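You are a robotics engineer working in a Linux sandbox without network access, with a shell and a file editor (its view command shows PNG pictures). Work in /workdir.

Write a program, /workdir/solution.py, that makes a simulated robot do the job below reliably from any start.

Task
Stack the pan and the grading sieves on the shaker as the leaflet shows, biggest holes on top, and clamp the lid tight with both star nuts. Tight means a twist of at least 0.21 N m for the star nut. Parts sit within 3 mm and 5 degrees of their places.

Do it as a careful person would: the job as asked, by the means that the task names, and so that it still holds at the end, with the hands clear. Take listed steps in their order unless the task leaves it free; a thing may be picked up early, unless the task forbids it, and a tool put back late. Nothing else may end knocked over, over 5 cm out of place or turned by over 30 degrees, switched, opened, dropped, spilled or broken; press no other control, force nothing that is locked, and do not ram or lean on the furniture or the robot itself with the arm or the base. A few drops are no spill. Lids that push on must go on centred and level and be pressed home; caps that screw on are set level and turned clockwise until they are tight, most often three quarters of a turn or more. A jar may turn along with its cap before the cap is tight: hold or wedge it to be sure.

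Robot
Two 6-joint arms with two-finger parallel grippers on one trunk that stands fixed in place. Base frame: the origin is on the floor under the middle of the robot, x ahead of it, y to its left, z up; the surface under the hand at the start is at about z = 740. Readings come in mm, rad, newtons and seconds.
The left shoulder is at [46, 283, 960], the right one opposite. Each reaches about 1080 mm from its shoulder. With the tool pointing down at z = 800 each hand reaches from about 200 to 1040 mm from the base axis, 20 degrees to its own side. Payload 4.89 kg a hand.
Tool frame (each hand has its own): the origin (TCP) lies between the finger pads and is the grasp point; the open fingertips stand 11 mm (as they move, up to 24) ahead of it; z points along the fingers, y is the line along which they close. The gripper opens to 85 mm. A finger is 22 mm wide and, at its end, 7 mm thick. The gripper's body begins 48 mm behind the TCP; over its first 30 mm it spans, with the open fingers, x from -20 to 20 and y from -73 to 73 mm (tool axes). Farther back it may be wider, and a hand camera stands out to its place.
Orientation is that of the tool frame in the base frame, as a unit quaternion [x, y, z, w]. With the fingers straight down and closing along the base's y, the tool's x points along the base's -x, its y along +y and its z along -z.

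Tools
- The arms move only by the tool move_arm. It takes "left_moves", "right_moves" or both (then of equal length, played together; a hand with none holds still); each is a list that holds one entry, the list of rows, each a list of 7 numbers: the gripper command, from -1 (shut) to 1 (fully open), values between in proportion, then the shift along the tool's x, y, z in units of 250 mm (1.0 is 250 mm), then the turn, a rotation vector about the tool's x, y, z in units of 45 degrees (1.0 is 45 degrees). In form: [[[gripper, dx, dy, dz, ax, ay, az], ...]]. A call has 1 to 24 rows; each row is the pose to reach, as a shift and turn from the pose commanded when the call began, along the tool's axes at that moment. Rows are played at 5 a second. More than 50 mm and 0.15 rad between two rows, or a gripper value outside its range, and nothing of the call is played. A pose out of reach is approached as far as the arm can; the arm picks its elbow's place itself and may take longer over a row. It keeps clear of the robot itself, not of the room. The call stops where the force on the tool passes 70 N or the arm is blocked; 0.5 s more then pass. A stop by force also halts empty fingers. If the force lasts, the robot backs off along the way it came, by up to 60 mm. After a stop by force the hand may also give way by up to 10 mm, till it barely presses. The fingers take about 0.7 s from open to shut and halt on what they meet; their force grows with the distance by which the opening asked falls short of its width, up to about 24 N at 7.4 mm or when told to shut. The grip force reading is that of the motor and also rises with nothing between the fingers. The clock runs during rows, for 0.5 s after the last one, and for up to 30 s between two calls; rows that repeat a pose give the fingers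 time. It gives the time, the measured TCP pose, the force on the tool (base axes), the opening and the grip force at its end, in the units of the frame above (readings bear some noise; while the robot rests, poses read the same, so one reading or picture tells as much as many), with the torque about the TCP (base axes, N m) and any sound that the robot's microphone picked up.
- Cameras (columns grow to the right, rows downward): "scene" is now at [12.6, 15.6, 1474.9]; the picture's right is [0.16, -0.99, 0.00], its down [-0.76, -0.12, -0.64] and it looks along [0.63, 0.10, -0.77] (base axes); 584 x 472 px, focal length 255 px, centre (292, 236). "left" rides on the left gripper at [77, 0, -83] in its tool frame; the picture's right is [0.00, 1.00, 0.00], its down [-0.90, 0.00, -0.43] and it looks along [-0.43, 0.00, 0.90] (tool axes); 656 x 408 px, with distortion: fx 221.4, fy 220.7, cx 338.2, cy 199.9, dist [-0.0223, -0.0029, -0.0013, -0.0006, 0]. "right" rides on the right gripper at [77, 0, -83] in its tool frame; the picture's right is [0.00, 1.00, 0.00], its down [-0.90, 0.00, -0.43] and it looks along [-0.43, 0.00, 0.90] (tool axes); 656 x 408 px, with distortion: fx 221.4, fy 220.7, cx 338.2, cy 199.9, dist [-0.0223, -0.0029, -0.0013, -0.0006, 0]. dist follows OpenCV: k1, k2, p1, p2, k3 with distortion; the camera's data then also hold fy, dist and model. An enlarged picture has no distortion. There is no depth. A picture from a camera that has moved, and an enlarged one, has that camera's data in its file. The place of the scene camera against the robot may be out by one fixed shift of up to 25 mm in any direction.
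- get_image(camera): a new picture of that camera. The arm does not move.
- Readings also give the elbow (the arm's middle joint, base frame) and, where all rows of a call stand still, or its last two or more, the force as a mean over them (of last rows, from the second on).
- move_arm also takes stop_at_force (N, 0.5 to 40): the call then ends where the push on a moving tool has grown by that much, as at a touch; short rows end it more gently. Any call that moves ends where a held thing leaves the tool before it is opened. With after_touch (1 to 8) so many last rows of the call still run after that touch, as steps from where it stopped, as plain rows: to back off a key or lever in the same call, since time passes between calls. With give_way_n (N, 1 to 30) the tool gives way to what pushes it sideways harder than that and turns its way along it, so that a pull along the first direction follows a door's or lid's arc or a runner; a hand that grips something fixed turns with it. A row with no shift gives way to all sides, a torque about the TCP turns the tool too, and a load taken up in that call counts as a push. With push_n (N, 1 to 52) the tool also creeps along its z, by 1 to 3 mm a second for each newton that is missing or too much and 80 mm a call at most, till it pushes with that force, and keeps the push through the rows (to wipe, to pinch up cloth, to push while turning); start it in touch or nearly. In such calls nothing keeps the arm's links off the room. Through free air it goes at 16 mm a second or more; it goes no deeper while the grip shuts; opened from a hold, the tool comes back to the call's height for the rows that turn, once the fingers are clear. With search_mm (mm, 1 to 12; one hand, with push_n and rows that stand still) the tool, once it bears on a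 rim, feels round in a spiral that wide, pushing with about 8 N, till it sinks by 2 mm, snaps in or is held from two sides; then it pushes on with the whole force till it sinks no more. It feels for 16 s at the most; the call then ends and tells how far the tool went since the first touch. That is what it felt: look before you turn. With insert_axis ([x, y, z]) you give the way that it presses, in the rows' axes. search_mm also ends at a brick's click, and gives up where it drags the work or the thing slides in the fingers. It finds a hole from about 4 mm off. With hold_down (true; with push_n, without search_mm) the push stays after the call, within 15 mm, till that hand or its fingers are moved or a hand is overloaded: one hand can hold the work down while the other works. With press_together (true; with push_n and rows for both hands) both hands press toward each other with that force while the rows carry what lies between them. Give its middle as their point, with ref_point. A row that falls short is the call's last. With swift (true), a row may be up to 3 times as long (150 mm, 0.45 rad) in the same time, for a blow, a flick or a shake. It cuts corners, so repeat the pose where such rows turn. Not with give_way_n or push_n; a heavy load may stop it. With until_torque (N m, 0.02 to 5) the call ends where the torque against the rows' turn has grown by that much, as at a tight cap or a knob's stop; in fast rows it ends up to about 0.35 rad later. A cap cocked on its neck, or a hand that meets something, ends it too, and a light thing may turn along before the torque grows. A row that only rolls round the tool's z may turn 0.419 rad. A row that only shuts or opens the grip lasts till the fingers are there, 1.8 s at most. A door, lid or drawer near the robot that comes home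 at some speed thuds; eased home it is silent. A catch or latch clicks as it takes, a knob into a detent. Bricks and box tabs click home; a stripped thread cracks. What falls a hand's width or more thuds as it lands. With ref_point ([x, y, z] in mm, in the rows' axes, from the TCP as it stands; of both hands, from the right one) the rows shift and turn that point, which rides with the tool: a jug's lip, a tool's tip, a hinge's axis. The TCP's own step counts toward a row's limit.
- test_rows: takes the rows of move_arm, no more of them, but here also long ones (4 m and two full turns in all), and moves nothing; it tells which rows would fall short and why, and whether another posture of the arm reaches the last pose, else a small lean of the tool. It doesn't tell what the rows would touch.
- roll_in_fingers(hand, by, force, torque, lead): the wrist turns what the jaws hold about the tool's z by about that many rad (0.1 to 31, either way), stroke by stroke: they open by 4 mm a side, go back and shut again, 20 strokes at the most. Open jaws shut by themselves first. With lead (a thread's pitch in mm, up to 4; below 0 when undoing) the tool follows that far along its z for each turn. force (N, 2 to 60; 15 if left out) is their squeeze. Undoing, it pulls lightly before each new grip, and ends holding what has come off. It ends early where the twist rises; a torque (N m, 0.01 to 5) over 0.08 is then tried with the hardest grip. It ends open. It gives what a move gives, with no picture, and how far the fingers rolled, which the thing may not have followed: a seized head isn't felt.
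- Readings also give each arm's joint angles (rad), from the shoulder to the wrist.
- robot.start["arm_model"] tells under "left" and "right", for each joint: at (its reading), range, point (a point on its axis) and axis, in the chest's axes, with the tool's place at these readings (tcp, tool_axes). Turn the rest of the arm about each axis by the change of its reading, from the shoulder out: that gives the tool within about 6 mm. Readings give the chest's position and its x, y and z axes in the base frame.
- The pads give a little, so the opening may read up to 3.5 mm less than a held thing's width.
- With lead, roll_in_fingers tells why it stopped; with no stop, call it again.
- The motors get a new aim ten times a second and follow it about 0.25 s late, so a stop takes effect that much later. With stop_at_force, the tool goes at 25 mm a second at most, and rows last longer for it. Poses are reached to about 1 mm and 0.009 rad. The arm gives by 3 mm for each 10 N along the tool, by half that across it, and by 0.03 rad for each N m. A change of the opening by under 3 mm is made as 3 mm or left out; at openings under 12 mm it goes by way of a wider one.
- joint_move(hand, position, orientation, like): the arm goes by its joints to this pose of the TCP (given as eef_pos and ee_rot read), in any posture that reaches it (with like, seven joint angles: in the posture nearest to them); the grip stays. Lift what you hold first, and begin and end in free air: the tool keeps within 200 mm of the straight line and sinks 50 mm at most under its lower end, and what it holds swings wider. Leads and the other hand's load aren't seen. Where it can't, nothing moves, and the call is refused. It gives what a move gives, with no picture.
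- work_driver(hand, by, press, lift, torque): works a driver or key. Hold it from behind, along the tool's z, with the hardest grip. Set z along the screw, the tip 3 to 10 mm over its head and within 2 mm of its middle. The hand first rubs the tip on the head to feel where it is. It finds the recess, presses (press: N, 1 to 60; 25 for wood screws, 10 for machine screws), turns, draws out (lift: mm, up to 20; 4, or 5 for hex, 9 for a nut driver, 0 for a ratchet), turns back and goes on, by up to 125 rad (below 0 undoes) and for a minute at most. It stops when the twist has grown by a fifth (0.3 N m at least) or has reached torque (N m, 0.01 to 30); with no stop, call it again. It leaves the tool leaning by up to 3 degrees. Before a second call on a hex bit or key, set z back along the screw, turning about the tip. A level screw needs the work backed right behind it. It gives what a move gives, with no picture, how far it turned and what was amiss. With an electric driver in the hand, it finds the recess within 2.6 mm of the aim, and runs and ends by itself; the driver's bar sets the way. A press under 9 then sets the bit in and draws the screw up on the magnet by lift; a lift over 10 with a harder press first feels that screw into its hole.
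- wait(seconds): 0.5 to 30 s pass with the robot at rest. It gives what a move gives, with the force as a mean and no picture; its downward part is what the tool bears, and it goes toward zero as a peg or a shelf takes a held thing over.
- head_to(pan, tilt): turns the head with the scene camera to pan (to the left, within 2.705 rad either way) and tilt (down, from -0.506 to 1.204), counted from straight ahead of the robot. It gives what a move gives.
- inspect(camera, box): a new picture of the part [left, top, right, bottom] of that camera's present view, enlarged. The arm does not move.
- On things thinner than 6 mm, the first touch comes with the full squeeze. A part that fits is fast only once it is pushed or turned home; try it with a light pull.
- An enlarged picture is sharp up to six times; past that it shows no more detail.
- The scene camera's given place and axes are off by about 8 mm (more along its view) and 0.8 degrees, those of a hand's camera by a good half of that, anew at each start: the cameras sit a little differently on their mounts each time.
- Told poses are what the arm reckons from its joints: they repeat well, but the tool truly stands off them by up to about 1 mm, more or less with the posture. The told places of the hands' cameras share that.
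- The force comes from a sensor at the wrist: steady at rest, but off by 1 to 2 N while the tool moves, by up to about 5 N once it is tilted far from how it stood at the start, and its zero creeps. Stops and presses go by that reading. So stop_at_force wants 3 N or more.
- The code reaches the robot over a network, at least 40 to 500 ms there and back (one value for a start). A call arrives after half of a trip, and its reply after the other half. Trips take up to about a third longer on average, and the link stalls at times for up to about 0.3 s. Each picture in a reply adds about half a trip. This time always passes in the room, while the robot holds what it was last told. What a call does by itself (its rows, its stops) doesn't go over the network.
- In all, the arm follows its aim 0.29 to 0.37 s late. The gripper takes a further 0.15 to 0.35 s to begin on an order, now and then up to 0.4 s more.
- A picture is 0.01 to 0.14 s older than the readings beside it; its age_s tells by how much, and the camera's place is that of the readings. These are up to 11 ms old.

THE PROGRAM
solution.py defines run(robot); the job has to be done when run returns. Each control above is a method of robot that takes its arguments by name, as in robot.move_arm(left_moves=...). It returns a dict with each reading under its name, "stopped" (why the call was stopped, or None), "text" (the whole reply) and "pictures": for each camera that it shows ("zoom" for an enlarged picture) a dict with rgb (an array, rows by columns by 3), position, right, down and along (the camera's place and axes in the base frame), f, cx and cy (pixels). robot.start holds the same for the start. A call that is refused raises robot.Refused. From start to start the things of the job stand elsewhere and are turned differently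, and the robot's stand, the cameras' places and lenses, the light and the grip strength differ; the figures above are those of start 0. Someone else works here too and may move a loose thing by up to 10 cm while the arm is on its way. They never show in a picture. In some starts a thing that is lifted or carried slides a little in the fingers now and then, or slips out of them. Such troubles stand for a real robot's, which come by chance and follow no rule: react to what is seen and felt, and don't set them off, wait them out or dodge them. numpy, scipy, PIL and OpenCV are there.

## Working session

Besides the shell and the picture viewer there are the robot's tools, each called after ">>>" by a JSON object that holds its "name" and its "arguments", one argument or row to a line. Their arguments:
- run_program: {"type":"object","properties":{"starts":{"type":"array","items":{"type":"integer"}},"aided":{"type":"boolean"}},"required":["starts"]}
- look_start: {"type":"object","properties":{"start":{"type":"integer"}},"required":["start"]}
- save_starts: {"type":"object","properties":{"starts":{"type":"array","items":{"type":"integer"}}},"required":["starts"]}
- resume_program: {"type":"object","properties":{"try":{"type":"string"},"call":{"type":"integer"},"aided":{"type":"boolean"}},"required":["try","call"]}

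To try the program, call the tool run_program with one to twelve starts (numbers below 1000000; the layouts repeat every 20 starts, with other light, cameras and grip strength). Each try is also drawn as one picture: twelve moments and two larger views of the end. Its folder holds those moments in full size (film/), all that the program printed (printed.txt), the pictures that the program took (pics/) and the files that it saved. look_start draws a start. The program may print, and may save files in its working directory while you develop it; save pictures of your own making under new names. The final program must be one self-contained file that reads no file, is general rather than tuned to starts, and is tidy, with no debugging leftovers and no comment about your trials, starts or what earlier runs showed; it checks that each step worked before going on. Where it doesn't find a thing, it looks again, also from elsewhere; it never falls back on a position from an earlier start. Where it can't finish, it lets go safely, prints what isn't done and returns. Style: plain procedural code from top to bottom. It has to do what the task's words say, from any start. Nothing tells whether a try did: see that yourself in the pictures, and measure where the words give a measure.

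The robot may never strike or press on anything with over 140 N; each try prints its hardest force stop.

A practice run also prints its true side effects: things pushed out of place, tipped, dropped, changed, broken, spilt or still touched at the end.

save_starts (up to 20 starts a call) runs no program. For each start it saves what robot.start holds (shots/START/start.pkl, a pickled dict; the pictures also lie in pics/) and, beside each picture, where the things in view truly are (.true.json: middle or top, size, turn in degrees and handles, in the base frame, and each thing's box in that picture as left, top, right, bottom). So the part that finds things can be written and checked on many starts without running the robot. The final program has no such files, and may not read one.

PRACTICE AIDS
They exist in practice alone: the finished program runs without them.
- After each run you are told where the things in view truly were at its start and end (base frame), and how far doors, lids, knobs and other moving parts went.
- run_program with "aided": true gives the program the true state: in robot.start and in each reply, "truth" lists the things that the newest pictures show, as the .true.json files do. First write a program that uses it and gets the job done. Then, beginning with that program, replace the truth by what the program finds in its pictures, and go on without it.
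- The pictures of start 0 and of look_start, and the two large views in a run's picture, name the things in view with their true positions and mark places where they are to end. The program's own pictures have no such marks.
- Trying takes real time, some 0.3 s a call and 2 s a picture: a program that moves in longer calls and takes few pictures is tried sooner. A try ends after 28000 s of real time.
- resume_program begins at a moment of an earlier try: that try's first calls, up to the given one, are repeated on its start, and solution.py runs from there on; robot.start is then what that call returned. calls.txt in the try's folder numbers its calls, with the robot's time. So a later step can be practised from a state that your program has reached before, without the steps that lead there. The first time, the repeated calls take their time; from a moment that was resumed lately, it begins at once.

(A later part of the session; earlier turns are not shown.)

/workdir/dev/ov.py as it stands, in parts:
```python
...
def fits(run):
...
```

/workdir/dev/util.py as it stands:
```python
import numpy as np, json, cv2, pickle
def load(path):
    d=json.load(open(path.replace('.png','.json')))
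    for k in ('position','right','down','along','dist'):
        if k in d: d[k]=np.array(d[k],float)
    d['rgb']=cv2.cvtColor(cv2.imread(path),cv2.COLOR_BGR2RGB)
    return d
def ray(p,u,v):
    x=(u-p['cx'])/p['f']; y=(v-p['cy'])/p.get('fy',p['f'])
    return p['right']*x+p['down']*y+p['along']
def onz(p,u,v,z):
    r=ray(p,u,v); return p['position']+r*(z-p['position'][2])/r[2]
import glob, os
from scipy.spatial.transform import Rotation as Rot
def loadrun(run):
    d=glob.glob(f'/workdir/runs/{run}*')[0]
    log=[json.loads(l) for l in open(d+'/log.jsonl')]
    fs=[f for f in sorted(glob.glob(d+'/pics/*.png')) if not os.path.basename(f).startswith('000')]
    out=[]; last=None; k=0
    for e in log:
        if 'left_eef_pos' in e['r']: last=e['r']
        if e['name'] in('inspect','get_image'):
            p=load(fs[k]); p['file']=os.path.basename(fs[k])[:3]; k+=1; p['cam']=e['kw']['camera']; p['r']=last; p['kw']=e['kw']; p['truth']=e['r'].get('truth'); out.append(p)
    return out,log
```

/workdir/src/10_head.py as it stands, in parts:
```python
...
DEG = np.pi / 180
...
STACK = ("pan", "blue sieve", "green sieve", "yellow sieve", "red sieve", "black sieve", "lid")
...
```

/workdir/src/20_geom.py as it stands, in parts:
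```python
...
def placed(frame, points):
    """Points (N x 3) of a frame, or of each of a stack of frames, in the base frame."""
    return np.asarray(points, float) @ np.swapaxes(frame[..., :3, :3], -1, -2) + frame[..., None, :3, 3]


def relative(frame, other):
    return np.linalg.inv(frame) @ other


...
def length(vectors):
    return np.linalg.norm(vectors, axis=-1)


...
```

```bash
cd /workdir; cat > dev/cyc2.py <<'E'
import json,sys,glob,numpy as np
np.set_printoptions(precision=1,suppress=True,linewidth=200)
for d in sorted(glob.glob(f'/workdir/runs/{sys.argv[1]}*')):
    try: R=[json.loads(l) for l in open(d+'/cycles.jsonl')]
    except Exception as e: print(d,e); continue
    print(d,len(R))
    for k,r in enumerate(R):
        lev=r['lev']
        if lev!=int(sys.argv[2]): continue
        z0=801+28*lev
        g=lambda key:np.array(sorted(r[key][0],key=lambda s:s[2])[-1])
        if g('lift')[2]<z0+7 or g('lift')[4]>4: continue
        print(k,'d',r['d'],'h',r['h'],'lift',g('lift'),'down',g('down'),r['down'][2],np.array(r['down'][1]),'open',g('open'), 'BAD' if abs(g('open')[2]-z0)>0.5 or g('open')[4]>0 else '')
E
python3 dev/cyc2.py 014 0; cat runs/014_start26/trace.txt | sed -n '/put_on/,$p' | cut -c1-220 | head -70
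```

```text
/workdir/runs/014_start15 35
0 d 1.0 h 1.5 lift [669.  -9. 811. 112.   0.] down [670.  -9. 806. 111.   0.] True [ 0.4 -0.2 -0.1] open [670. -10. 801. 111.   0.] 
1 d 0.0 h 4.0 lift [670.  -9. 812. 112.   1.] down [669.  -9. 807. 112.   0.] False [-0.9 -0.3 -1.4] open [663.  -3. 801. 117.   7.] BAD
/workdir/runs/014_start16 35
0 d 0.0 h -1.5 lift [620. -60. 812. 165.   0.] down [620. -60. 802. 165.   0.] False [-0.6  0.3  2.5] open [620. -60. 801. 165.   0.] 
1 d 0.0 h -1.5 lift [619. -60. 811. 165.   0.] down [620. -60. 802. 165.   0.] True [-0.2 -0.5  1.3] open [620. -60. 801. 165.   0.] 
2 d 0.0 h 4.0 lift [619. -60. 811. 165.   0.] down [619. -60. 806. 165.   0.] False [-0.5  0.1 -1.2] open [620. -60. 801. 165.   0.] 
3 d 1.0 h 1.5 lift [620. -59. 811. 165.   0.] down [620. -60. 803. 165.   0.] False [-0.3 -0.2 -0.7] open [620. -60. 801. 165.   0.] 
4 d 1.0 h 4.0 lift [619. -60. 809. 165.   1.] down [619. -61. 806. 165.   0.] False [ 2.4  0.4 -0.2] open [614. -61. 805. 171.   4.] BAD
5 d 1.0 h -1.5 lift [620. -61. 814. 178.   3.] down [620. -59. 804. 179.   3.] True [ 0.3  0.5 -1. ] open [620. -60. 801. 179.   0.] 
6 d 1.0 h 4.0 lift [618. -60. 810. 178.   0.] down [619. -61. 806. 177.   0.] False [0.5 0.9 0. ] open [620. -60. 801. 176.   0.] 
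7 d 1.0 h 1.5 lift [619. -60. 811. 174.   1.] down [619. -60. 803. 173.   0.] False [ 2.8  0.9 -0.3] open [619. -61. 801. 173.   0.] 
8 d 0.0 h 1.5 lift [619. -62. 811. 172.   0.] down [620. -61. 804. 173.   0.] False [ 0.   1.6 -0.6] open [620. -61. 801. 173.   0.] 
9 d 0.0 h 1.5 lift [620. -62. 811. 172.   1.] down [619. -61. 803. 172.   0.] False [ 0.8  0.6 -1.8] open [619. -61. 801. 172.   0.] 
10 d 1.0 h -1.5 lift [619. -63. 811. 170.   1.] down [620. -61. 803. 171.   1.] True [ 0.2  2.4 -1.8] open [620. -61. 801. 171.   0.] 
11 d 0.0 h 4.0 lift [620. -62. 811. 170.   0.] down [620. -61. 805. 170.   1.] False [ 0.1  0.4 -1.5] open [621. -51. 805. 162.  12.] BAD
/workdir/runs/014_start17 35
0 d 0.0 h 1.5 lift [619.  39. 811. -42.   0.] down [620.  39. 803. -42.   1.] False [-0.2  0.2 -0.9] open [620.  39. 801. -42.   0.] 
1 d 0.0 h -1.5 lift [620.  39. 811. -42.   1.] down [620.  39. 802. -42.   0.] False [ 0.5 -0.2  0.8] open [620.  39. 801. -42.   0.] 
2 d 1.0 h 1.5 lift [620.  38. 811. -42.   0.] down [620.  39. 806. -42.   0.] True [-0.5  0.1 -0.9] open [620.  40. 801. -42.   0.] 
3 d 1.0 h -1.5 lift [619.  39. 813. -42.   0.] down [619.  40. 805. -42.   0.] True [ 1.7  1.  -1.8] open [629.  43. 803. -42.   9.] BAD
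/workdir/runs/014_start18 35
0 d 1.0 h -1.5 lift [721.  90. 811. -22.   1.] down [720.  90. 801. -22.   0.] False [-0.5  0.2  1.6] open [720.  90. 801. -22.   0.] 
1 d 1.0 h 4.0 lift [720.  91. 811. -22.   1.] down [719.  91. 806. -22.   0.] False [-1.2 -0.3 -0.7] open [712.  94. 805. -18.  12.] BAD
/workdir/runs/014_start19 35
0 d 1.0 h -1.5 lift [620.  42. 812. -33.   0.] down [620.  42. 806. -33.   1.] True [ 0.1 -0.4 -1. ] open [616.  48. 801. -27.   7.] BAD
/workdir/runs/014_start20 35
0 d 1.0 h 4.0 lift [669.  89. 812. 129.   0.] down [669.  90. 806. 129.   0.] False [ 0.3  0.1 -0.8] open [658. 100. 807. 136.   8.] BAD
1 d 1.0 h 1.5 lift [669.  90. 814. 120.   2.] down [669.  89. 807. 120.   1.] False [-0.2  1.7  0. ] open [672.  81. 805. 117.  11.] BAD
2 d 0.0 h 4.0 lift [670.  90. 811. 114.   0.] down [670.  90. 805. 115.   0.] False [-0.3  0.4 -1. ] open [670.  90. 801. 115.   0.] 
3 d 1.0 h -1.5 lift [671.  89. 812. 115.   0.] down [671.  90. 802. 115.   0.] False [ 0.3 -0.2  1.1] open [671.  90. 801. 115.   0.] 
4 d 0.0 h -1.5 lift [670.  90. 810. 116.   1.] down [670.  90. 802. 116.   0.] True [0.4 0.6 0.3] open [670.  90. 801. 116.   0.] 
5 d 1.0 h 1.5 lift [670.  90. 812. 116.   1.] down [671.  89. 805. 116.   1.] True [-0.5  0.6 -0.3] open [670.  89. 801. 116.   0.] 
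6 d 1.0 h 1.5 lift [669.  89. 812. 117.   1.] down [670.  89. 805. 117.   0.] True [0.7 1.  0.9] open [670.  90. 801. 118.   0.] 
7 d 1.0 h 4.0 lift [669.  91. 811. 116.   0.] down [669.  91. 805. 117.   0.] False [ 0.1  0.2 -1.3] open [670.  90. 801. 117.   0.] 
8 d 1.0 h 4.0 lift [670.  91. 812. 116.   0.] down [669.  90. 805. 116.   0.] False [ 0.8 -0.4 -1.2] open [669.  90. 801. 116.   0.] 
9 d 0.0 h 4.0 lift [669.  89. 810. 116.   1.] down [670.  89. 805. 116.   1.] False [ 0.   0.4 -1.5] open [670.  89. 801. 116.   0.] 
10 d 1.0 h 1.5 lift [671.  90. 810. 117.   0.] down [671.  90. 803. 117.   0.] False [-0.1  0.6 -0.6] open [671.  90. 801. 117.   0.] 
11 d 1.0 h -1.5 lift [669.  90. 810. 116.   0.] down [669.  89. 805. 116.   0.] True [ 0.6  0.9 -1.1] open [669.  90. 801. 117.   0.] 
12 d 0.0 h 4.0 lift [670.  90. 811. 116.   0.] down [670.  90. 805. 116.   0.] False [ 0.   0.4 -0.7] open [669.  90. 801. 116.   0.] 
13 d 0.0 h -1.5 lift [670.  91. 812. 115.   1.] down [670.  89. 801. 115.   0.] True [-0.1  0.2  0.8] open [670.  89. 801. 115.   0.] 
14 d 1.0 h 4.0 lift [669.  90. 811. 115.   1.] down [668.  90. 806. 115.   0.] False [0.4 0.6 0. ] open [666.  87. 800. 130.   6.] BAD
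/workdir/runs/014_start22 90
0 d 1.0 h 4.0 lift [ 768.   41.  812. -130.    0.] down [ 768.   41.  806. -130.    0.] False [ 0.1  0.  -1. ] open [774.  31. 806. 119.   7.] BAD
1 d 1.0 h -1.5 lift [771.  40. 814. 132.   3.] down [770.  40. 803. 132.   2.] False [-0.1  0.4 -0.1] open [770.  39. 801. 132.   0.] 
2 d 1.0 h -1.5 lift [770.  40. 810. 133.   1.] down [771.  40. 805. 133.   1.] True [ 0.5  0.4 -1. ] open [771.  40. 801. 133.   0.] 
3 d 1.0 h -1.5 lift [769.  41. 811. 133.   0.] down [769.  40. 805. 133.   0.] True [ 0.8 -0.2 -1.8] open [770.  40. 801. 133.   0.] 
4 d 1.0 h 1.5 lift [769.  39. 811. 133.   1.] down [770.  39. 803. 134.   0.] False [ 0.8  1.5 -0.3] open [770.  39. 801. 134.   0.] 
5 d 0.0 h 4.0 lift [769.  39. 812. 134.   0.] down [769.  39. 806. 134.   0.] False [ 0.6  0.5 -1.4] open [769.  39. 801. 134.   0.] 
6 d 1.0 h -1.5 lift [770.  40. 811. 134.   1.] down [771.  41. 802. 134.   0.] True [ 1.1 -0.2  0.8] open [771.  41. 801. 134.   0.] 
7 d 1.0 h -1.5 lift [770.  39. 811. 134.   0.] down [771.  40. 802. 134.   0.] True [ 0.5  0.7 -0.3] open [771.  40. 801. 134.   0.] 
8 d 0.0 h 4.0 lift [770.  40. 812. 134.   0.] down [770.  40. 806. 134.   0.] False [ 0.6 -0.1 -1.3] open [770.  40. 801. 135.   0.] 
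9 d 0.0 h -1.5 lift [770.  39. 811. 134.   0.] down [770.  40. 802. 135.   0.] False [ 0.8  0.5 -0.4] open [770.  40. 801. 135.   0.] 
10 d 1.0 h -1.5 lift [771.  41. 811. 133.   0.] down [770.  41. 802. 133.   0.] True [0.8 0.7 0.5] open [770.  41. 801. 133.   0.] 
11 d 1.0 h 4.0 lift [770.  40. 812. 133.   0.] down [771.  40. 806. 133.   0.] False [ 0.9 -0.4 -1.2] open [770.  40. 801. 133.   0.] 
12 d 0.0 h 1.5 lift [769.  40. 811. 134.   1.] down [770.  40. 803. 134.   1.] False [ 0.5 -0.1 -1.2] open [770.  39. 801. 134.   0.] 
13 d 0.0 h 4.0 lift [769.  40. 811. 134.   0.] down [769.  39. 805. 134.   0.] False [ 0.4  0.5 -1.4] open [769.  39. 801. 134.   0.] 
14 d 1.0 h 4.0 lift [770.  41. 811. 134.   0.] down [771.  40. 806. 134.   0.] False [ 0.6  0.1 -1.3] open [771.  40. 801. 134.   0.] 
15 d 0.0 h -1.5 lift [770.  40. 810. 134.   0.] down [770.  40. 802. 134.   0.] True [0.5 0.1 0. ] open [770.  40. 801. 134.   0.] 
16 d 0.0 h -1.5 lift [769.  40. 810. 135.   0.] down [770.  39. 802. 134.   0.] True [ 0.7 -0.1  1.2] open [770.  39. 801. 134.   0.] 
17 d 0.0 h 1.5 lift [769.  40. 811. 134.   0.] down [770.  40. 803. 135.   0.] False [ 0.7  0.2 -1.2] open [770.  40. 801. 135.   0.] 
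18 d 1.0 h 1.5 lift [769.  40. 812. 135.   0.] down [769.  40. 803. 134.   1.] False [ 0.7  0.3 -1.7] open [769.  40. 801. 134.   0.] 
19 d 0.0 h 4.0 lift [770.  40. 809. 137.   0.] down [770.  40. 803. 137.   0.] False [ 0.4  0.6 -0.9] open [770.  40. 801. 136.   0.] 
20 d 1.0 h -1.5 lift [769.  40. 810. 135.   1.] down [769.  40. 802. 136.   0.] True [1.2 0.2 1. ] open [769.  40. 801. 136.   0.] 
21 d 0.0 h 4.0 lift [770.  39. 811. 135.   0.] down [770.  40. 805. 135.   0.] False [ 0.   0.3 -1.6] open [769.  39. 801. 135.   0.] 
22 d 0.0 h -1.5 lift [770.  40. 812. 136.   1.] down [769.  40. 802. 136.   0.] True [0.5 0.6 0.2] open [769.  40. 801. 136.   0.] 
23 d 0.0 h 4.0 lift [769.  39. 811. 135.   1.] down [769.  39. 806. 135.   0.] False [ 0.7  0.7 -1.7] open [770.  40. 801. 135.   0.] 
24 d 1.0 h 1.5 lift [769.  41. 810. 139.   0.] down [770.  41. 805. 139.   1.] True [ 0.8  0.3 -1.4] open [770.  40. 801. 139.   0.] 
25 d 0.0 h -1.5 lift [770.  39. 812. 138.   1.] down [769.  40. 802. 138.   0.] False [0.7 1.  0.2] open [769.  40. 801. 138.   0.] 
26 d 0.0 h 4.0 lift [769.  40. 811. 137.   0.] down [770.  39. 804. 137.   0.] False [ 0.4 -0.1 -1.3] open [770.  40. 801. 137.   0.] 
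27 d 1.0 h 1.5 lift [771.  40. 811. 137.   0.] down [771.  40. 804. 137.   0.] False [ 0.6  0.5 -1.3] open [771.  40. 801. 137.   0.] 
28 d 1.0 h -1.5 lift [769.  40. 811. 136.   0.] down [769.  39. 806. 136.   0.] True [ 0.8  0.2 -1.5] open [770.  40. 801. 135.   0.] 
29 d 1.0 h 1.5 lift [769.  40. 811. 134.   0.] down [769.  40. 804. 134.   0.] True [ 1.6  0.2 -1.5] open [773.  40. 806. 135.   5.] BAD
30 d 1.0 h 1.5 lift [769.  39. 812. 136.   0.] down [769.  40. 804. 136.   0.] False [ 3.   1.4 -0.5] open [769.  40. 801. 136.   0.] 
31 d 1.0 h -1.5 lift [771.  38. 812. 135.   0.] down [771.  39. 805. 136.   0.] True [ 0.3  0.6 -1.7] open [771.  39. 801. 136.   0.] 
33 d 1.0 h 4.0 lift [771.  39. 811. 135.   0.] down [771.  40. 805. 135.   0.] False [ 0.5  0.7 -1.5] open [771.  40. 801. 135.   0.] 
34 d 0.0 h 4.0 lift [770.  40. 813. 135.   0.] down [770.  40. 805. 135.   0.] False [ 0.   0.5 -1.5] open [769.  40. 801. 135.   0.] 
/workdir/runs/014_start26 0
  59.5 #33 > put_on ( pan)
  59.5 #33  best_grasp ( pan) -> (right <[ 441.8 -427.   775.1] y-135.0 t0.0>)  
  68.6 #34  travel ( right <[ 441.8 -427.   845.1] y-135.0 t0.0> 26) -> True  
  68.6 #35  assign () -> (pan) [('pan', 0.74)] 
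  68.6 #36  fit_thing (pan) -> (<[ 479.5 -463.4  739.8] y-0.0 t0.4> 0.86) TRUE [480.0, -463.0] [740.0, 774.0] y-91.0 t0 
  68.6 #36  locate ( right pan) -> True  
  68.6 #36  best_grasp ( pan) -> (right <[ 444.3 -427.8  774.8] y-135.0 t0.4>)  
  77.3 #40  take ( right pan <[ 444.3 -427.8  774.8] y-135.0 t0.4>) -> True z 844.5 F [0.4, 0.2, -1.8] T -0.01 w 4.0 17.8 
  80.0 #41  travel ( right <[496.8 -72.7 847.1] y-75.2 t0.0>) -> True  
  80.0 #42  fit_thing (pan) -> (<[545.7 -59.9 809.5] y59.6 t0.5> 0.69) TRUE [545.0, -60.0] [809.0, 844.0] y-32.0 t0 
  80.0 #42  check_hold ( right) -> True <[ 0.2 50.2 36. ] y-135.1 t0.3> 
  82.7 #44  fit_thing (pan) -> (<[670.1 -60.1 811.7] y60.1 t0.8> 0.63) TRUE [669.0, -60.0] [811.0, 848.0] y-31.0 t1 
  82.7 #44  fit_thing (pan) -> (<[671.5 -60.2 810.1] y60.1 t0.6> 0.64) TRUE [669.0, -60.0] [811.0, 848.0] y-31.0 t1 
  82.7 #44  check_hold ( right) -> True <[-0.5 52.  37.8] y-135.0 t0.8> 
  84.8 #46  ! stopped stopped in row 7 (right hand): the force on the tool changed by as much as was asked; the 
  86.8 #46  height_over ( right <[670.1 -60.4 784.1] y59.8 t0.0>) -> 1.45  
  86.8 #46  height_over ( right <[670.1 -60.4 784.1] y59.8 t0.0>) -> 1.45  
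  90.0 #49  fit_thing (pan) -> (<[667.7 -64.9 792.3] y59.7 t3.7> 0.34) TRUE [664.0, -63.0] [780.0, 844.0] y-27.0 t12 
  90.0 #49  sits_right ( right pan <[670.1 -60.4 784.1] y59.8 t0.0>) -> False  
  90.0 #49  best_grasp ( pan) -> (right <[617.4 -76.6 824.9] y-75.3 t3.7>)  
  92.0 #50  travel ( right <[617.4 -76.6 894.9] y-75.3 t3.7> 26) -> True  
  92.0 #51  assign () -> (blue sieve pan) [('blue sieve', 0.88), ('pan', 0.25)] 
  92.0 #52  fit_thing (pan) -> (<[664.  -46.2 793. ] y59.7 t0.2> 0.28) TRUE [656.0, -69.0] [775.0, 877.0] y-31.0 t31 
  92.0 #52  fit_thing (pan) -> (<[667.7 -63.1 784. ] y50.0 t25.7> 0.33) TRUE [656.0, -69.0] [775.0, 877.0] y-31.0 t31 
  92.0 #52  locate ( right pan) -> False  
  92.0 #52  > search ( pan)
  96.6 #55   assign () -> () [('pan', 0.56)] 
 101.6 #56   travel ( left <[ 730.7   58.2 1050.2] y111.7 t0.0> 30) -> True  
 101.6 #57   assign () -> () [('pan', 0.6)] 
 110.5 #59   travel ( right <[ 731.5 -177.7 1049.1] y-120.3 t0.0> 30) -> True  
 110.5 #60   assign () -> () [('pan', 0.6)] 
 119.8 #62   travel ( left <[ 671.1  268.4 1050.2] y126.2 t0.0> 30) -> True  
 119.8 #63   assign () -> () [('pan', 0.6)] 
 129.6 #65   travel ( right <[ 672.3 -388.2 1049.1] y-137.2 t0.0> 30) -> True  
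 129.6 #66   assign () -> () [('pan', 0.6)] 
 138.5 #68   travel ( left <[ 450.4   88.1 1050.2] y99.7 t0.0> 30) -> True  
 138.5 #69   assign () -> () [('pan', 0.62)] 
 146.9 #71   travel ( right <[ 451.1 -207.5 1049.1] y-111.8 t0.0> 30) -> True  
 146.9 #72   assign () -> (pan) [('pan', 0.62)] 
 146.9 #72  search ( pan) -> None  cpu 1.3
 146.9 #72  best_grasp ( pan) -> (left <[884.1 458.6 775.1] y90.0 t0.0>)  
 155.1 #74  travel ( left <[884.1 458.6 845.1] y90.0 t0.0> 26) -> True  
 155.1 #75  assign () -> () [('pan', 0.1)] 
 155.1 #75  locate ( left pan) -> False  
 155.1 #75  > search ( pan)
 158.9 #78   assign () -> () [('pan', 0.6)] 
 163.9 #79   travel ( left <[ 730.7   58.2 1050.2] y111.7 t0.0> 30) -> True  
 163.9 #80   assign () -> () [('pan', 0.6)] 
 172.9 #82   travel ( right <[ 731.5 -177.7 1049.1] y-120.3 t0.0> 30) -> True  
 172.9 #83   assign () -> () [('pan', 0.6)] 
 182.3 #85   travel ( left <[ 671.1  268.4 1050.2] y126.2 t0.0> 30) -> True  
 182.3 #86   assign () -> () [('pan', 0.6)] 
 192.1 #88   travel ( right <[ 672.3 -388.2 1049.1] y-137.2 t0.0> 30) -> True  
 192.1 #89   assign () -> () [('pan', 0.6)] 
 201.0 #91   travel ( left <[ 450.4   88.1 1050.2] y99.7 t0.0> 30) -> True  
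 201.0 #92   assign () -> () [('pan', 0.63)] 
 209.3 #94   travel ( right <[ 451.1 -207.5 1049.1] y-111.8 t0.0> 30) -> True  
 209.3 #95   assign () -> (pan) [('pan', 0.63)] 
 209.3 #95  search ( pan) -> None  cpu 1.5
 209.3 #95  best_grasp ( pan) -> (right <[ 956.1 -477.4  775.1] y-90.0 t0.0>)  
 213.7 #96  travel ( right <[ 956.1 -477.4  845.1] y-90.0 t0.0> 26) -> True  
 213.7 #97  assign () -> (red sieve pan) [('red sieve', 0.84), ('pan', 0.22)] 
 213.7 #98  fit_thing (pan) -> (<[1053.9 -503.   741.5] y0.0 t0.2> 0.15) TRUE [1030.0, -480.0] [740.0, 815.0] y-92.0 t0 
 213.7 #98  fit_thing (pan) -> (<[1045.  -497.3  759.1] y-0.3 t0.5> 0.44) TRUE [1030.0, -480.0] [740.0, 815.0] y-92.0 t0 
 213.7 #98  locate ( right pan) -> True  
 213.7 #98  best_grasp ( pan) -> (right <[1012.8 -530.8  777.5] y-45.0 t32.0>)  
 213.7 #98  best_grasp ( pan) -> (right <[1012.8 -530.8  777.5] y-45.0 t32.0>)  
 217.9 #99  travel ( right <[1012.8 -530.8  847.5] y-45.0 t32.0> 26) -> True  
 217.9 #100  assign () -> () [('pan', 0.14)] 
 217.9 #100  locate ( right pan) -> False  
```

```bash
cd /workdir; cat > dev/seat.py <<'E'
# for every release on the stack: truth of the placed part just before opening and after
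import json,sys,glob,numpy as np
np.set_printoptions(precision=1,suppress=True,linewidth=200)
for d in sorted(sum([glob.glob(f'/workdir/runs/{a}*') for a in sys.argv[2:]],[])):
    L=[json.loads(l) for l in open(d+'/log.jsonl')]
    sh=None
    for e in L:
        for t in e['r'].get('truth') or []:
            if 'shaker' in t['name'] and 'centre' in t and sh is None: sh=np.array(t['centre'][:2])
    def top(e):
        T=[t for t in e['r'].get('truth') or [] if t['name'] in ('catch pan','grading sieve') and np.linalg.norm(t['centre'][:2]-sh)<30]
        if not T: return None
        t=max(T,key=lambda t:t['centre'][2]); return len(T)-1,np.array([*(t['centre'][:2]-sh),t['centre'][2]-801-28*(len(T)-1),t['tilt']])
    for i,e in enumerate(L):
        if e['name']=='move_arm' and e['kw'].get('stop_at_force')==4 and top(e):
            h='left' if 'left_moves' in e['kw'] else 'right'
            if e['r'][h+'_width']>10: continue
            lev=top(e)[0]
            if sys.argv[1]!='all' and str(lev) not in sys.argv[1]: continue
            s=d.split('/')[-1]+' #%d lev%d'%(e['n'],lev)
            for f in L[i:i+3]:
                if f['name']!='move_arm' or not top(f): break
                s+=' | %s %s z%.1f F%s T%s'%('search' if 'search_mm' in f['kw'] else 'open' if f['r'][h+'_width']>10 else 'down', top(f)[1], f['r'][h+'_eef_pos'][2]-819-28*lev,np.array(f['r'][h+'_ft_force']),f['r'][h+'_ft_torque'][:2])
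                if f['r'][h+'_width']>10: break
            print(s)
E
python3 dev/seat.py 0 011 012 013 014_start26 | cut -c1-260; python3 dev/seat.py 12345 013_start7 013_start2 013_start3 | cut -c1-260
```

```text
Traceback (most recent call last):
  File "/workdir/dev/seat.py", line 15, in <module>
    if e['name']=='move_arm' and e['kw'].get('stop_at_force')==4 and top(e):
                                                                     ~~~^^^
  File "/workdir/dev/seat.py", line 11, in top
    T=[t for t in e['r'].get('truth') or [] if t['name'] in ('catch pan','grading sieve') and np.linalg.norm(t['centre'][:2]-sh)<30]
                                                                                                             ~~~~~~~~~~~~~~~^~~
TypeError: unsupported operand type(s) for -: 'list' and 'NoneType'
Traceback (most recent call last):
  File "/workdir/dev/seat.py", line 15, in <module>
    if e['name']=='move_arm' and e['kw'].get('stop_at_force')==4 and top(e):
                                                                     ~~~^^^
  File "/workdir/dev/seat.py", line 11, in top
    T=[t for t in e['r'].get('truth') or [] if t['name'] in ('catch pan','grading sieve') and np.linalg.norm(t['centre'][:2]-sh)<30]
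                                                                                                             ~~~~~~~~~~~~~~~^~~
TypeError: unsupported operand type(s) for -: 'list' and 'NoneType'
```

```bash
cd /workdir; python3 - <<'E'
import json
L=[json.loads(l) for l in open('runs/013_start7/log.jsonl')]
for t in L[0]['r']['truth']: print(t)
print(L[46]['r']['text'])
E
```

```text
{'name': 'catch pan', 'centre': [550.0, -326.0, 757.0], 'size': [103.0, 103.0, 34.0], 'yaw': -99.0, 'tilt': 0, 'foot_top_z': [740.0, 774.0]}
{'name': 'grading sieve', 'centre': [778.0, 208.0, 757.0], 'size': [103.0, 103.0, 34.0], 'yaw': 83.0, 'tilt': 0, 'foot_top_z': [740.0, 774.0]}
{'name': 'grading sieve', 'centre': [568.0, -181.0, 757.0], 'size': [103.0, 103.0, 34.0], 'yaw': -62.0, 'tilt': 0, 'foot_top_z': [740.0, 774.0]}
{'name': 'grading sieve', 'centre': [435.0, 418.0, 757.0], 'size': [103.0, 103.0, 34.0], 'yaw': 42.0, 'tilt': 0, 'foot_top_z': [740.0, 774.0]}
{'name': 'grading sieve', 'centre': [784.0, -323.0, 757.0], 'size': [103.0, 103.0, 34.0], 'yaw': -169.0, 'tilt': 0, 'foot_top_z': [740.0, 774.0]}
{'name': 'grading sieve', 'centre': [478.0, 6.0, 757.0], 'size': [103.0, 103.0, 34.0], 'yaw': -4.0, 'tilt': 0, 'foot_top_z': [740.0, 774.0]}
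{'name': 'clamp lid', 'centre': [591.0, 242.0, 760.0], 'size': [170.0, 104.0, 41.0], 'yaw': 102.0, 'tilt': 0, 'foot_top_z': [740.0, 781.0]}
{'name': 'star nut', 'centre': [797.0, 50.0, 750.0], 'size': [31.0, 31.0, 20.0], 'yaw': -107.0, 'tilt': 0, 'foot_top_z': [740.0, 760.0]}
{'name': 'star nut', 'centre': [779.0, -168.0, 750.0], 'size': [31.0, 31.0, 20.0], 'yaw': -54.0, 'tilt': 0, 'foot_top_z': [740.0, 760.0]}
time_s: 98.9
left_eef_pos: [391.5, 480.6, 1061.6]
left_ee_rot: [0.002, 1.0, 0.0, -0.003]
left_ft_force: [-0.5, 0.0, 0.1]
left_mean force: [-0.28, 0.21, 0.3]
left_ft_torque: [-0.02, -0.05, -0.02]
left_width: 30.5
left_finger_force: 0.0
left_joint angles: [-0.586, -0.435, 0.0, 2.112, 1.672, 1.574, -0.59]
left_elbow: [-84.8, 315.0, 1344.9]
right_eef_pos: [441.7, -270.6, 805.1]
right_ee_rot: [0.866, 0.499, -0.003, 0.006]
right_ft_force: [0.1, -0.1, 0.6]
right_mean force: [0.59, 0.02, 0.17]
right_ft_torque: [-0.02, -0.02, -0.01]
right_width: 26.5
right_finger_force: 0.1
right_joint angles: [0.049, 0.183, 0.0, 2.389, 2.573, 1.585, 2.145]
right_elbow: [136.9, -408.9, 1378.0]
right joints allow a turn about the tool's z of: [0.873, -5.061]
chest position: [-0.1, 0.1, 960.0]
chest axes: [[1.0, 0.0, 0.0], [0.0, 1.0, 0.0], [0.0, 0.0, 1.0]]
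head pan, tilt: [0.091, 0.881]
```

```bash
cd /workdir; python3 - <<'E'
import re
s=open('dev/seat.py').read()
a=s.index("    sh=None"); b=s.index("    def top(e)")
s=s[:a]+'''    import re
    m=re.findall(r'shaker <\\[ *([-\\d.]+) +([-\\d.]+)',open(d+'/trace.txt').read())
    sh=np.round(np.array(m[-1],float),-1)
'''+s[b:]
open('dev/seat.py','w').write(s)
E
python3 dev/seat.py 0 011 012 013 014_start26 | cut -c1-260; python3 dev/seat.py 12345 013_start7 013_start2 013_start3 | cut -c1-260
```

```text
011_start0 #46 lev0 | down [-1.  0.  4.  1.] z5.5 F[-0.1  0.  -0.8] T[0.0, 0.03] | search [0. 0. 1. 0.] z1.7 F[-1.6  0.1  1. ] T[-0.08, -0.06] | open [0. 0. 0. 0.] z1.7 F[-0.5  0.2  0.2] T[-0.03, -0.07]
012_start1 #46 lev0 | down [0. 0. 3. 1.] z2.8 F[ 0.1 -0.7 -1.3] T[0.02, 0.02] | open [0. 0. 0. 0.] z3.0 F[-0.2 -0.6 -0.3] T[0.07, -0.02]
012_start11 #58 lev0 | down [1. 0. 1. 0.] z1.5 F[0.1 0.  1.3] T[-0.08, -0.05] | open [0. 0. 0. 0.] z1.6 F[-0.3  0.   1.1] T[-0.01, -0.05]
012_start3 #46 lev0 | down [-3.  0.  6.  1.] z6.8 F[0.3 0.2 0.3] T[-0.01, 0.05] | search [-1.  0.  1.  0.] z0.7 F[0.6 0.1 1.2] T[0.05, 0.06] | open [-1.  0.  0.  0.] z0.8 F[0.1 0.4 0. ] T[-0.06, 0.03]
012_start4 #46 lev0 | down [0. 0. 1. 0.] z0.5 F[-0.6 -0.2  2.4] T[-0.11, -0.13] | open [0. 0. 0. 0.] z-0.4 F[-0.4  0.   0.7] T[-0.01, -0.06]
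013_start10 #46 lev0 | down [-1.  0.  5.  1.] z5.7 F[-0.5 -0.5 -1.7] T[0.05, 0.0] | open [0. 0. 0. 0.] z5.9 F[-0.6 -0.2 -0.3] T[0.01, -0.07]
013_start12 #46 lev0 | down [0. 0. 3. 1.] z4.2 F[ 1.   0.2 -1.3] T[-0.06, 0.01] | open [0. 0. 0. 0.] z4.3 F[0.3 0.5 0.1] T[-0.06, 0.05]
013_start13 #46 lev0 | down [-1. -1.  4.  1.] z5.8 F[ 0.5  0.1 -0.9] T[0.03, 0.01] | open [0. 0. 0. 0.] z5.9 F[-0.3  0.  -0.4] T[0.0, -0.05]
013_start14 #46 lev0 | down [-1.  0.  3.  1.] z6.2 F[ 0.1  0.4 -1.9] T[-0.09, 0.05] | open [-1.  0.  0.  0.] z6.4 F[-0.3  0.2 -0.2] T[-0.03, -0.06]
013_start2 #46 lev0 | down [0. 0. 4. 1.] z4.1 F[ 1.   1.  -0.3] T[0.01, 0.02] | open [0. 0. 0. 0.] z4.2 F[0.  0.1 0.3] T[-0.01, 0.01]
013_start3 #46 lev0 | down [-1.  0.  4.  1.] z4.6 F[ 2.3  0.6 -0.6] T[-0.05, 0.05] | open [0. 0. 0. 0.] z4.6 F[0.1 0.1 0.1] T[-0.01, 0.02]
013_start4 #46 lev0 | down [0. 0. 1. 0.] z-0.4 F[-0.5  0.1  0.6] T[-0.05, -0.08] | open [0. 0. 0. 0.] z-0.4 F[-0.4  0.1  0.7] T[-0.02, -0.05]
013_start5 #46 lev0 | down [-1.  0.  4.  2.] z5.5 F[1.1 1.2 0.6] T[-0.08, 0.02] | open [-1.  0.  3.  3.] z5.6 F[-0.2  0.8  0.6] T[-0.11, -0.03]
013_start5 #62 lev0 | down [0. 0. 3. 1.] z4.1 F[ 1.5  1.7 -1.9] T[-0.18, 0.06] | open [-1.  0. -9.  0.] z4.4 F[0.1 1.3 0.4] T[-0.19, 0.01]
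013_start6 #46 lev0 | down [-1.  1.  4.  2.] z5.0 F[ 0.3  0.1 -1.5] T[-0.06, 0.11] | open [0. 0. 0. 0.] z4.9 F[0.8 0.1 0.3] T[-0.03, 0.11]
013_start7 #55 lev0 | down [0. 0. 1. 0.] z4.5 F[1.1 0.7 2.9] T[-0.2, -0.02] | open [0. 0. 0. 0.] z3.2 F[0.2 0.1 0.8] T[-0.01, 0.01]
013_start8 #46 lev0 | down [ 0. -1.  1.  0.] z1.6 F[0.4 0.3 2.8] T[-0.05, 0.03] | open [ 0. -1.  0.  0.] z0.2 F[ 0.5 -0.3  0.4] T[0.05, 0.08]
013_start9 #46 lev0 | down [-1.  0.  5.  1.] z4.9 F[ 1.3 -0.1 -0.6] T[-0.07, -0.02] | search [ 0. -1.  1.  1.] z0.5 F[1.3 1.1 0.5] T[-0.05, 0.05] | open [ 0. -1.  0.  0.] z0.5 F[0.6 0.3 0. ] T[-0.03, 0.08]
014_start26 #46 lev0 | down [-1.  0.  4.  1.] z4.8 F[-0.1  0.3 -0.9] T[-0.07, 0.01] | open [-1. -2.  8.  5.] z4.9 F[-0.1  0.3  0.1] T[-0.06, -0.03]
013_start2 #63 lev1 | down [0. 0. 0. 0.] z1.8 F[-0.7 -0.6  1.2] T[0.03, -0.16] | open [0. 0. 0. 0.] z1.8 F[-0.9 -0.4  0.9] T[0.05, -0.13]
013_start2 #80 lev2 | down [ 0. -2.  1.  0.] z0.5 F[-0.2  1.   1.4] T[-0.17, -0.06] | open [ 0. -2.  0.  0.] z-0.6 F[0.5 0.6 0.6] T[-0.1, 0.07]
013_start2 #96 lev3 | down [ 1. -2.  0.  0.] z1.3 F[-0.1 -0.5  0.8] T[0.05, -0.04] | open [ 1. -2.  0.  0.] z1.3 F[ 0.2 -0.4  0.5] T[0.05, 0.04]
013_start2 #112 lev4 | down [ 0. -1.  1.  1.] z1.7 F[-0.3  0.2  2. ] T[-0.14, -0.07] | open [ 0. -1.  0.  0.] z0.6 F[0.1 0.4 0.3] T[-0.06, 0.02]
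013_start2 #128 lev5 | down [ 0. -1.  1.  1.] z0.7 F[0.3 0.2 0.4] T[-0.06, -0.07] | open [ 0. -1.  0.  0.] z0.4 F[0.2 0.4 0.3] T[-0.06, 0.04]
013_start3 #62 lev1 | down [-1.  0.  1.  0.] z2.7 F[ 1.3 -0.8  1.8] T[0.04, 0.21] | open [-1.  0.  0.  0.] z2.7 F[ 1.7 -1.7  0.7] T[0.15, 0.2]
013_start3 #78 lev2 | down [-1.  0.  1.  0.] z-0.3 F[-0.2  0.1  1.6] T[-0.08, -0.04] | open [-1.  0.  0.  0.] z-1.4 F[ 0.4 -0.2 -0.2] T[0.04, 0.07]
013_start3 #95 lev3 | down [1. 1. 0. 0.] z0.5 F[-0.4  0.6  2.3] T[-0.17, -0.08] | open [1. 1. 0. 0.] z-0.4 F[-0.4  0.2  0.2] T[-0.05, -0.07]
013_start3 #112 lev4 | down [-1.  1.  1.  0.] z0.4 F[0.2 0.3 0.6] T[-0.04, 0.02] | open [-1.  1.  0.  0.] z-0.6 F[0.4 0.1 0.3] T[-0.01, 0.05]
013_start3 #129 lev5 | down [ 0. -1.  1.  0.] z0.6 F[-0.4 -0.1  0.6] T[-0.02, -0.09] | open [ 0. -1.  0.  0.] z-0.2 F[-0.5 -0.4  0.8] T[0.03, -0.11]
013_start7 #72 lev1 | down [0. 0. 1. 0.] z8.8 F[0.  0.7 2.2] T[-0.06, -0.14] | open [0. 0. 0. 0.] z7.7 F[-0.2  0.8  0.9] T[-0.11, -0.04]
013_start7 #88 lev2 | down [ 0. -1.  1.  0.] z1.2 F[-0.6  0.3  1.7] T[0.03, -0.19] | open [ 0. -1.  0.  0.] z1.2 F[-1.   0.3  0.2] T[-0.06, -0.14]
013_start7 #104 lev3 | down [0. 0. 1. 0.] z4.7 F[-0.3  0.   0.5] T[-0.14, -0.09] | open [0. 0. 0. 0.] z4.6 F[-0.1  0.5  0.2] T[-0.09, 0.01]
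013_start7 #121 lev4 | down [-1.  0.  1.  1.] z1.5 F[0.6 0.3 0.8] T[-0.15, -0.07] | open [-1.  0.  0.  0.] z0.6 F[-0.1 -0.1  0.2] T[-0.03, -0.02]
013_start7 #137 lev5 | down [1. 0. 1. 0.] z1.1 F[ 0.4 -0.2  1. ] T[0.02, 0.05] | open [8. 2. 4. 6.] z4.5 F[ 0.3 -0.2  0.4] T[0.02, 0.02]
013_start7 #153 lev5 | down [-1.  0. 14.  2.] z15.0 F[ 0.  -0.1  2. ] T[-0.01, -0.01] | search [ 0.  3. 14.  2.] z14.9 F[-0.8 -0.2  4. ] T[-0.07, 0.01] | down [ 1.  3. 28.  2.] z28.2 F[ 0.  -0.2 -1.2] T[0.03, 0.04]
013_start7 #159 lev5 | down [-1.  0. 15.  1.] z14.8 F[ 0.2 -0.3 -0.3] T[0.04, 0.07] | search [ 2.  2. 14.  1.] z14.5 F[0.  1.4 3.8] T[0.03, 0.05] | down [ 1.  0. 29.  1.] z29.0 F[ 0.   0.1 -1.2] T[-0.02, 0.03]
013_start7 #165 lev5 | down [-2.  0. 14.  2.] z14.2 F[-0.1  0.  -0.2] T[-0.03, 0.0] | search [-2.  3. 14.  2.] z13.9 F[-1.6 -0.4  4.3] T[-0.06, 0.0] | down [-1.  2. 29.  2.] z28.7 F[-0.5  0.  -1.2] T[-0.01, -0.07]
013_start7 #171 lev4 | down [6. 2. 4. 6.] z-156.3 F[-0.9 -0.4  1.9] T[-0.09, -0.21] | open [6. 2. 4. 6.] z-157.1 F[-0.3  0.4  0.7] T[-0.1, -0.07]
013_start7 #186 lev5 | down [-1.  0. 15.  1.] z16.1 F[0.8 0.  1.2] T[-0.02, 0.02] | search [ 0. -2. 14.  1.] z16.1 F[0.  1.4 3.4] T[-0.01, 0.04] | down [ 0. -3. 28.  1.] z30.5 F[ 0.2  0.2 -1.6] T[-0.04, 0.04]
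013_start7 #192 lev5 | down [ 0.  0. 15.  1.] z16.0 F[-0.1  0.   0.8] T[0.01, -0.05] | search [-1.  1. 14.  1.] z15.9 F[ 0.2 -1.6  4.5] T[-0.04, -0.07] | down [-1.  3. 28.  1.] z29.1 F[ 0.  -0.3 -1.3] T[0.04, 0.0]
013_start7 #198 lev5 | down [ 0. -1. 15.  1.] z15.7 F[ 0.3 -0.4  2. ] T[0.01, -0.04] | search [ 0. -2. 14.  1.] z15.2 F[0.1 1.2 3.2] T[0.01, 0.05] | down [ 0. -4. 28.  1.] z29.2 F[-0.5 -0.3 -1.5] T[0.03, -0.06]
013_start7 #204 lev4 | down [ 8. -1.  3.  4.] z-155.0 F[-0.3 -0.4  2.1] T[0.02, -0.3] | open [ 8. -1.  3.  4.] z-156.4 F[-0.3 -0.1  0.5] T[0.0, -0.09]
013_start7 #219 lev5 | down [ 0.  0. 12.  1.] z12.6 F[ 0.3 -0.3  1.9] T[0.01, 0.01] | search [-1. -1. 75.  2.] z-64.2 F[ 0.2  0.  -0.7] T[-0.02, 0.03] | open [ 4.  3. 69. 10.] z-64.2 F[0.8 0.1 0.7] T[0.04, 0.01]
```

```bash
cd /workdir/dev; cat ov.py; python3 ov.py 014_start26 42 44 49; ls ../runs/013_start5/pics | head -60 | tr '\n' ' '
```

```text
from data import *
def fits(run):
    d=sorted(glob.glob(f'/workdir/runs/{run}*'))[0]; f=open(d+'/fits.pkl','rb')
    ns=[e['n'] for e in map(json.loads,open(d+'/log.jsonl')) if e['name'] in('inspect','get_image')]
    ps=[p for p in sorted(glob.glob(d+'/pics/*.png')) if '/000_' not in p]
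    zs=[p for p in ps if 'zoom' in p]; zn=[e['n'] for e in map(json.loads,open(d+'/log.jsonl')) if e['name']=='inspect']
    M=dict(zip(zn,zs))
    while True:
        try: n,v,a,r=pickle.load(f)
        except EOFError: return
        if n in M: v=dict(v,edges={}); v['rgb']=cv2.imread(M[n])[...,::-1].copy(); yield n,v,a,r
def overlay(v,name,F):
    im=v['rgb'][...,::-1].copy(); im=(255*(im/255.)**.6).astype(np.uint8); o=unhidden(v,outline_of(name,relative(F,v['camera'])[:3,3]),F)
    for u in drawn(v,o,F)[0]: cv2.circle(im,tuple((u*16).astype(int).tolist()),12,(255,0,255),-1,cv2.LINE_AA,4)
    return im
def sheet(ims,cols=3,scale=1):
    def box(i):
        k=min(656/i.shape[1],410/i.shape[0]); i=cv2.resize(i,None,fx=k,fy=k,interpolation=cv2.INTER_AREA)[:410,:656]; o=np.zeros((410,656,3),np.uint8); o[:i.shape[0],:i.shape[1]]=i; return o
    ims=[box(i) for i in ims]; ims+=[ims[0]*0]*(-len(ims)%cols)
    cv2.imwrite('/tmp/a.png',cv2.resize(np.vstack([np.hstack(ims[k:k+cols]) for k in range(0,len(ims),cols)]),None,fx=scale,fy=scale,interpolation=cv2.INTER_AREA))
if __name__=='__main__':
    import os
    if os.path.exists('/tmp/a.png'): os.remove('/tmp/a.png')
    ids=list(map(int,sys.argv[2:])); D={n:overlay(v,a[0],r[0]) for n,v,a,r in fits(sys.argv[1]) if n in ids}
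    sheet(list(D.values()),min(len(D),3 if len(D)!=4 else 2),.9)
000_left.json 000_left.png 000_right.json 000_right.png 000_scene.json 000_scene.png 004_zoom.json 004_zoom.png 005_zoom.json 005_zoom.png 007_zoom.json 007_zoom.png 010_zoom.json 010_zoom.png 012_zoom.json 012_zoom.png 015_zoom.json 015_zoom.png 016_left.json 016_left.png 019_zoom.json 019_zoom.png 021_zoom.json 021_zoom.png 023_left.json 023_left.png 027_zoom.json 027_zoom.png 030_zoom.json 030_zoom.png 032_zoom.json 032_zoom.png 035_zoom.json 035_zoom.png 036_right.json 036_right.png 039_zoom.json 039_zoom.png 041_zoom.json 041_zoom.png 043_right.json 043_right.png 046_right.json 046_right.png 047_zoom.json 047_zoom.png 055_zoom.json 055_zoom.png 057_zoom.json 057_zoom.png 064_zoom.json 064_zoom.png 066_right.json 066_right.png 067_zoom.json 067_zoom.png 075_zoom.json 075_zoom.png 077_zoom.json 077_zoom.png 
```

View /tmp/a.png

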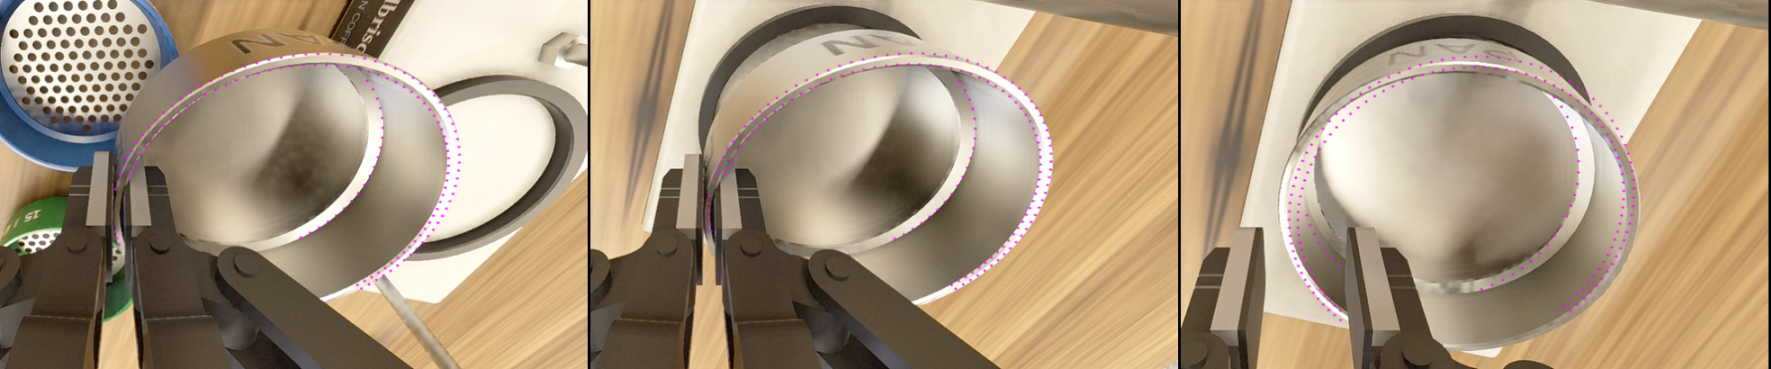

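```bash
cd /workdir/dev; cat data.py | head -30; nproc; cat > evalhold.py <<'E'
from ov import *
from multiprocessing import Pool
np.set_printoptions(precision=2,suppress=True,linewidth=200)
def collect(d):
    run=d.split('/')[-1]; L={e['n']:e for e in map(json.loads,open(d+'/log.jsonl'))}
    out=[]; seen=set()
    try:
      for n,v,a,r in fits(run):
        if a[0] in STACK[:-1] and len(a)==4 and v.get('width',99)<9 and n not in seen:
            seen.add(n)
            T=[t for t in L[n]['r'].get('truth') or [] if t['name'] in('catch pan','grading sieve')]
            c=placed(r[0],[(0,0,17)])[0]
            if not T: continue
            t=min(T,key=lambda t:length(t['centre']-c))
            if length(t['centre']-c)<8: out.append((run,n,v,a,r,np.array(t['centre']),t['tilt']))
    except Exception as e: print(run,e)
    return out
if __name__=='__main__':
    D=[d for p in ('012','013','014') for d in sorted(glob.glob(f'/workdir/runs/{p}*'))]
    import ov
    S=sum([collect(d) for d in D],[])
    pickle.dump(S,open('/tmp/hold.pkl','wb')); print(len(S))
E
sed -i "s#d=sorted(glob.glob(f'/workdir/runs/{run}\*'))\[0\]#d=sorted(glob.glob(f'/workdir/runs/{run}*'),key=len)[0]#" ov.py; python3 evalhold.py
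```

```text
import sys,time; sys.path.insert(0,'/workdir/dev')
from util import *
np.set_printoptions(suppress=True,linewidth=200,precision=2)
for f in sorted(glob.glob('/workdir/src/*.py')): exec(compile(open(f).read(),f,'exec'))
NAMES=STACK+('lid','nut','nut')
def truth(s):
    T={}
    for c in('scene','left','right'):
        for t in json.load(open(f'/workdir/shots/{s%20}/pics/000_{c}.true.json'))['things']: T.setdefault(tuple(t['centre']),t)
    L=[t for t in json.load(open(f'/workdir/shots/{s%20}/pics/000_scene.true.json'))['things'] if t['name'] in('catch pan','grading sieve','clamp lid')]
    assert len(L)==7
    return L+[t for t in T.values() if t['name']=='star nut']
NOM=pose([77,0,-83],Rot.from_matrix(np.array([[0,1,0],[-.9028,0,-.43],[-.43,0,.9028]]).T).as_rotvec())
def rawview(p):
    v=make_view(p,told_camera(p))
    if p['position'][2]<1400: v['tool']=v['camera']@np.linalg.inv(NOM); v['width']=85
    return v
def allviews():
    for s in range(20):
        d=pickle.load(open(f'/workdir/shots/{s}/start.pkl','rb'))
        for c in('scene','left','right'): yield s,c,rawview(d['pictures'][c])
    for d in sorted(glob.glob('/workdir/runs/010*')):
        for f in sorted(glob.glob(d+'/pics/00[4567]*.png')): yield int(d[-2:]),f.split('_')[-1][:-4],rawview(load(f))
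2
415
```

```bash
cd /workdir/dev; cat > evalhold2.py <<'E'
from ov import *
S=pickle.load(open('/tmp/hold.pkl','rb'))
for name in STACK[:-1]:
    E=[];Y=[];TY=[];Q=[]
    for run,n,v,a,r,c,tilt in S:
        if a[0]!=name: continue
        h=relative(v['tool'],r[0]); sg=np.sign(h[1,3])
        cc=placed(h,[(0,0,17)])[0]; t=placed(np.linalg.inv(v['tool']),[c])[0]
        E.append((cc-t)*(1,sg,1)); Y.append([cc[0],cc[1]*sg,h[1,2]*sg/DEG]); TY.append(t*(1,sg,1)); Q.append(r[1])
    print(name,len(E),'err',np.mean(E,0),np.std(E,0),'fit x,y,droop',np.mean(Y,0),np.std(Y,0),'true',np.median(TY,0),np.std(TY,0),'q %.2f %.2f'%(np.mean(Q),np.min(Q)))
E
python3 evalhold2.py
```

```text
pan 54 err [-0.08  0.86  1.18] [0.68 0.72 1.06] fit x,y,droop [ 0.12 50.72 -0.45] [0.6  0.59 0.32] true [ 0.21 49.79 18.8 ] [0.78 0.38 1.26] q 0.67 0.53
blue sieve 220 err [0.24 0.56 0.58] [0.59 0.59 0.57] fit x,y,droop [ 0.02 50.01 -0.72] [1.38 0.32 0.56] true [-0.14 49.47 17.54] [1.28 0.52 3.11] q 0.73 0.47
green sieve 32 err [0.17 0.1  0.6 ] [0.53 0.43 0.67] fit x,y,droop [ 0.09 50.17 -0.41] [0.51 0.29 0.17] true [-0.03 50.12 18.52] [0.54 0.45 1.56] q 0.72 0.62
yellow sieve 33 err [ 0.41 -0.01  0.26] [0.52 0.45 0.63] fit x,y,droop [ 0.07 49.96 -0.29] [0.56 0.28 0.17] true [-0.37 50.   18.47] [0.74 0.47 2.15] q 0.74 0.62
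red sieve 32 err [-0.    0.32  0.63] [0.72 0.57 0.75] fit x,y,droop [-0.07 50.26 -0.44] [0.39 0.32 0.35] true [-0.16 49.87 18.85] [0.83 0.53 2.08] q 0.73 0.62
black sieve 44 err [-0.13  0.51  0.76] [0.55 0.68 0.74] fit x,y,droop [ 0.34 50.49 -0.54] [0.59 0.46 0.42] true [ 0.46 49.93 18.63] [0.75 0.44 0.95] q 0.73 0.58
```

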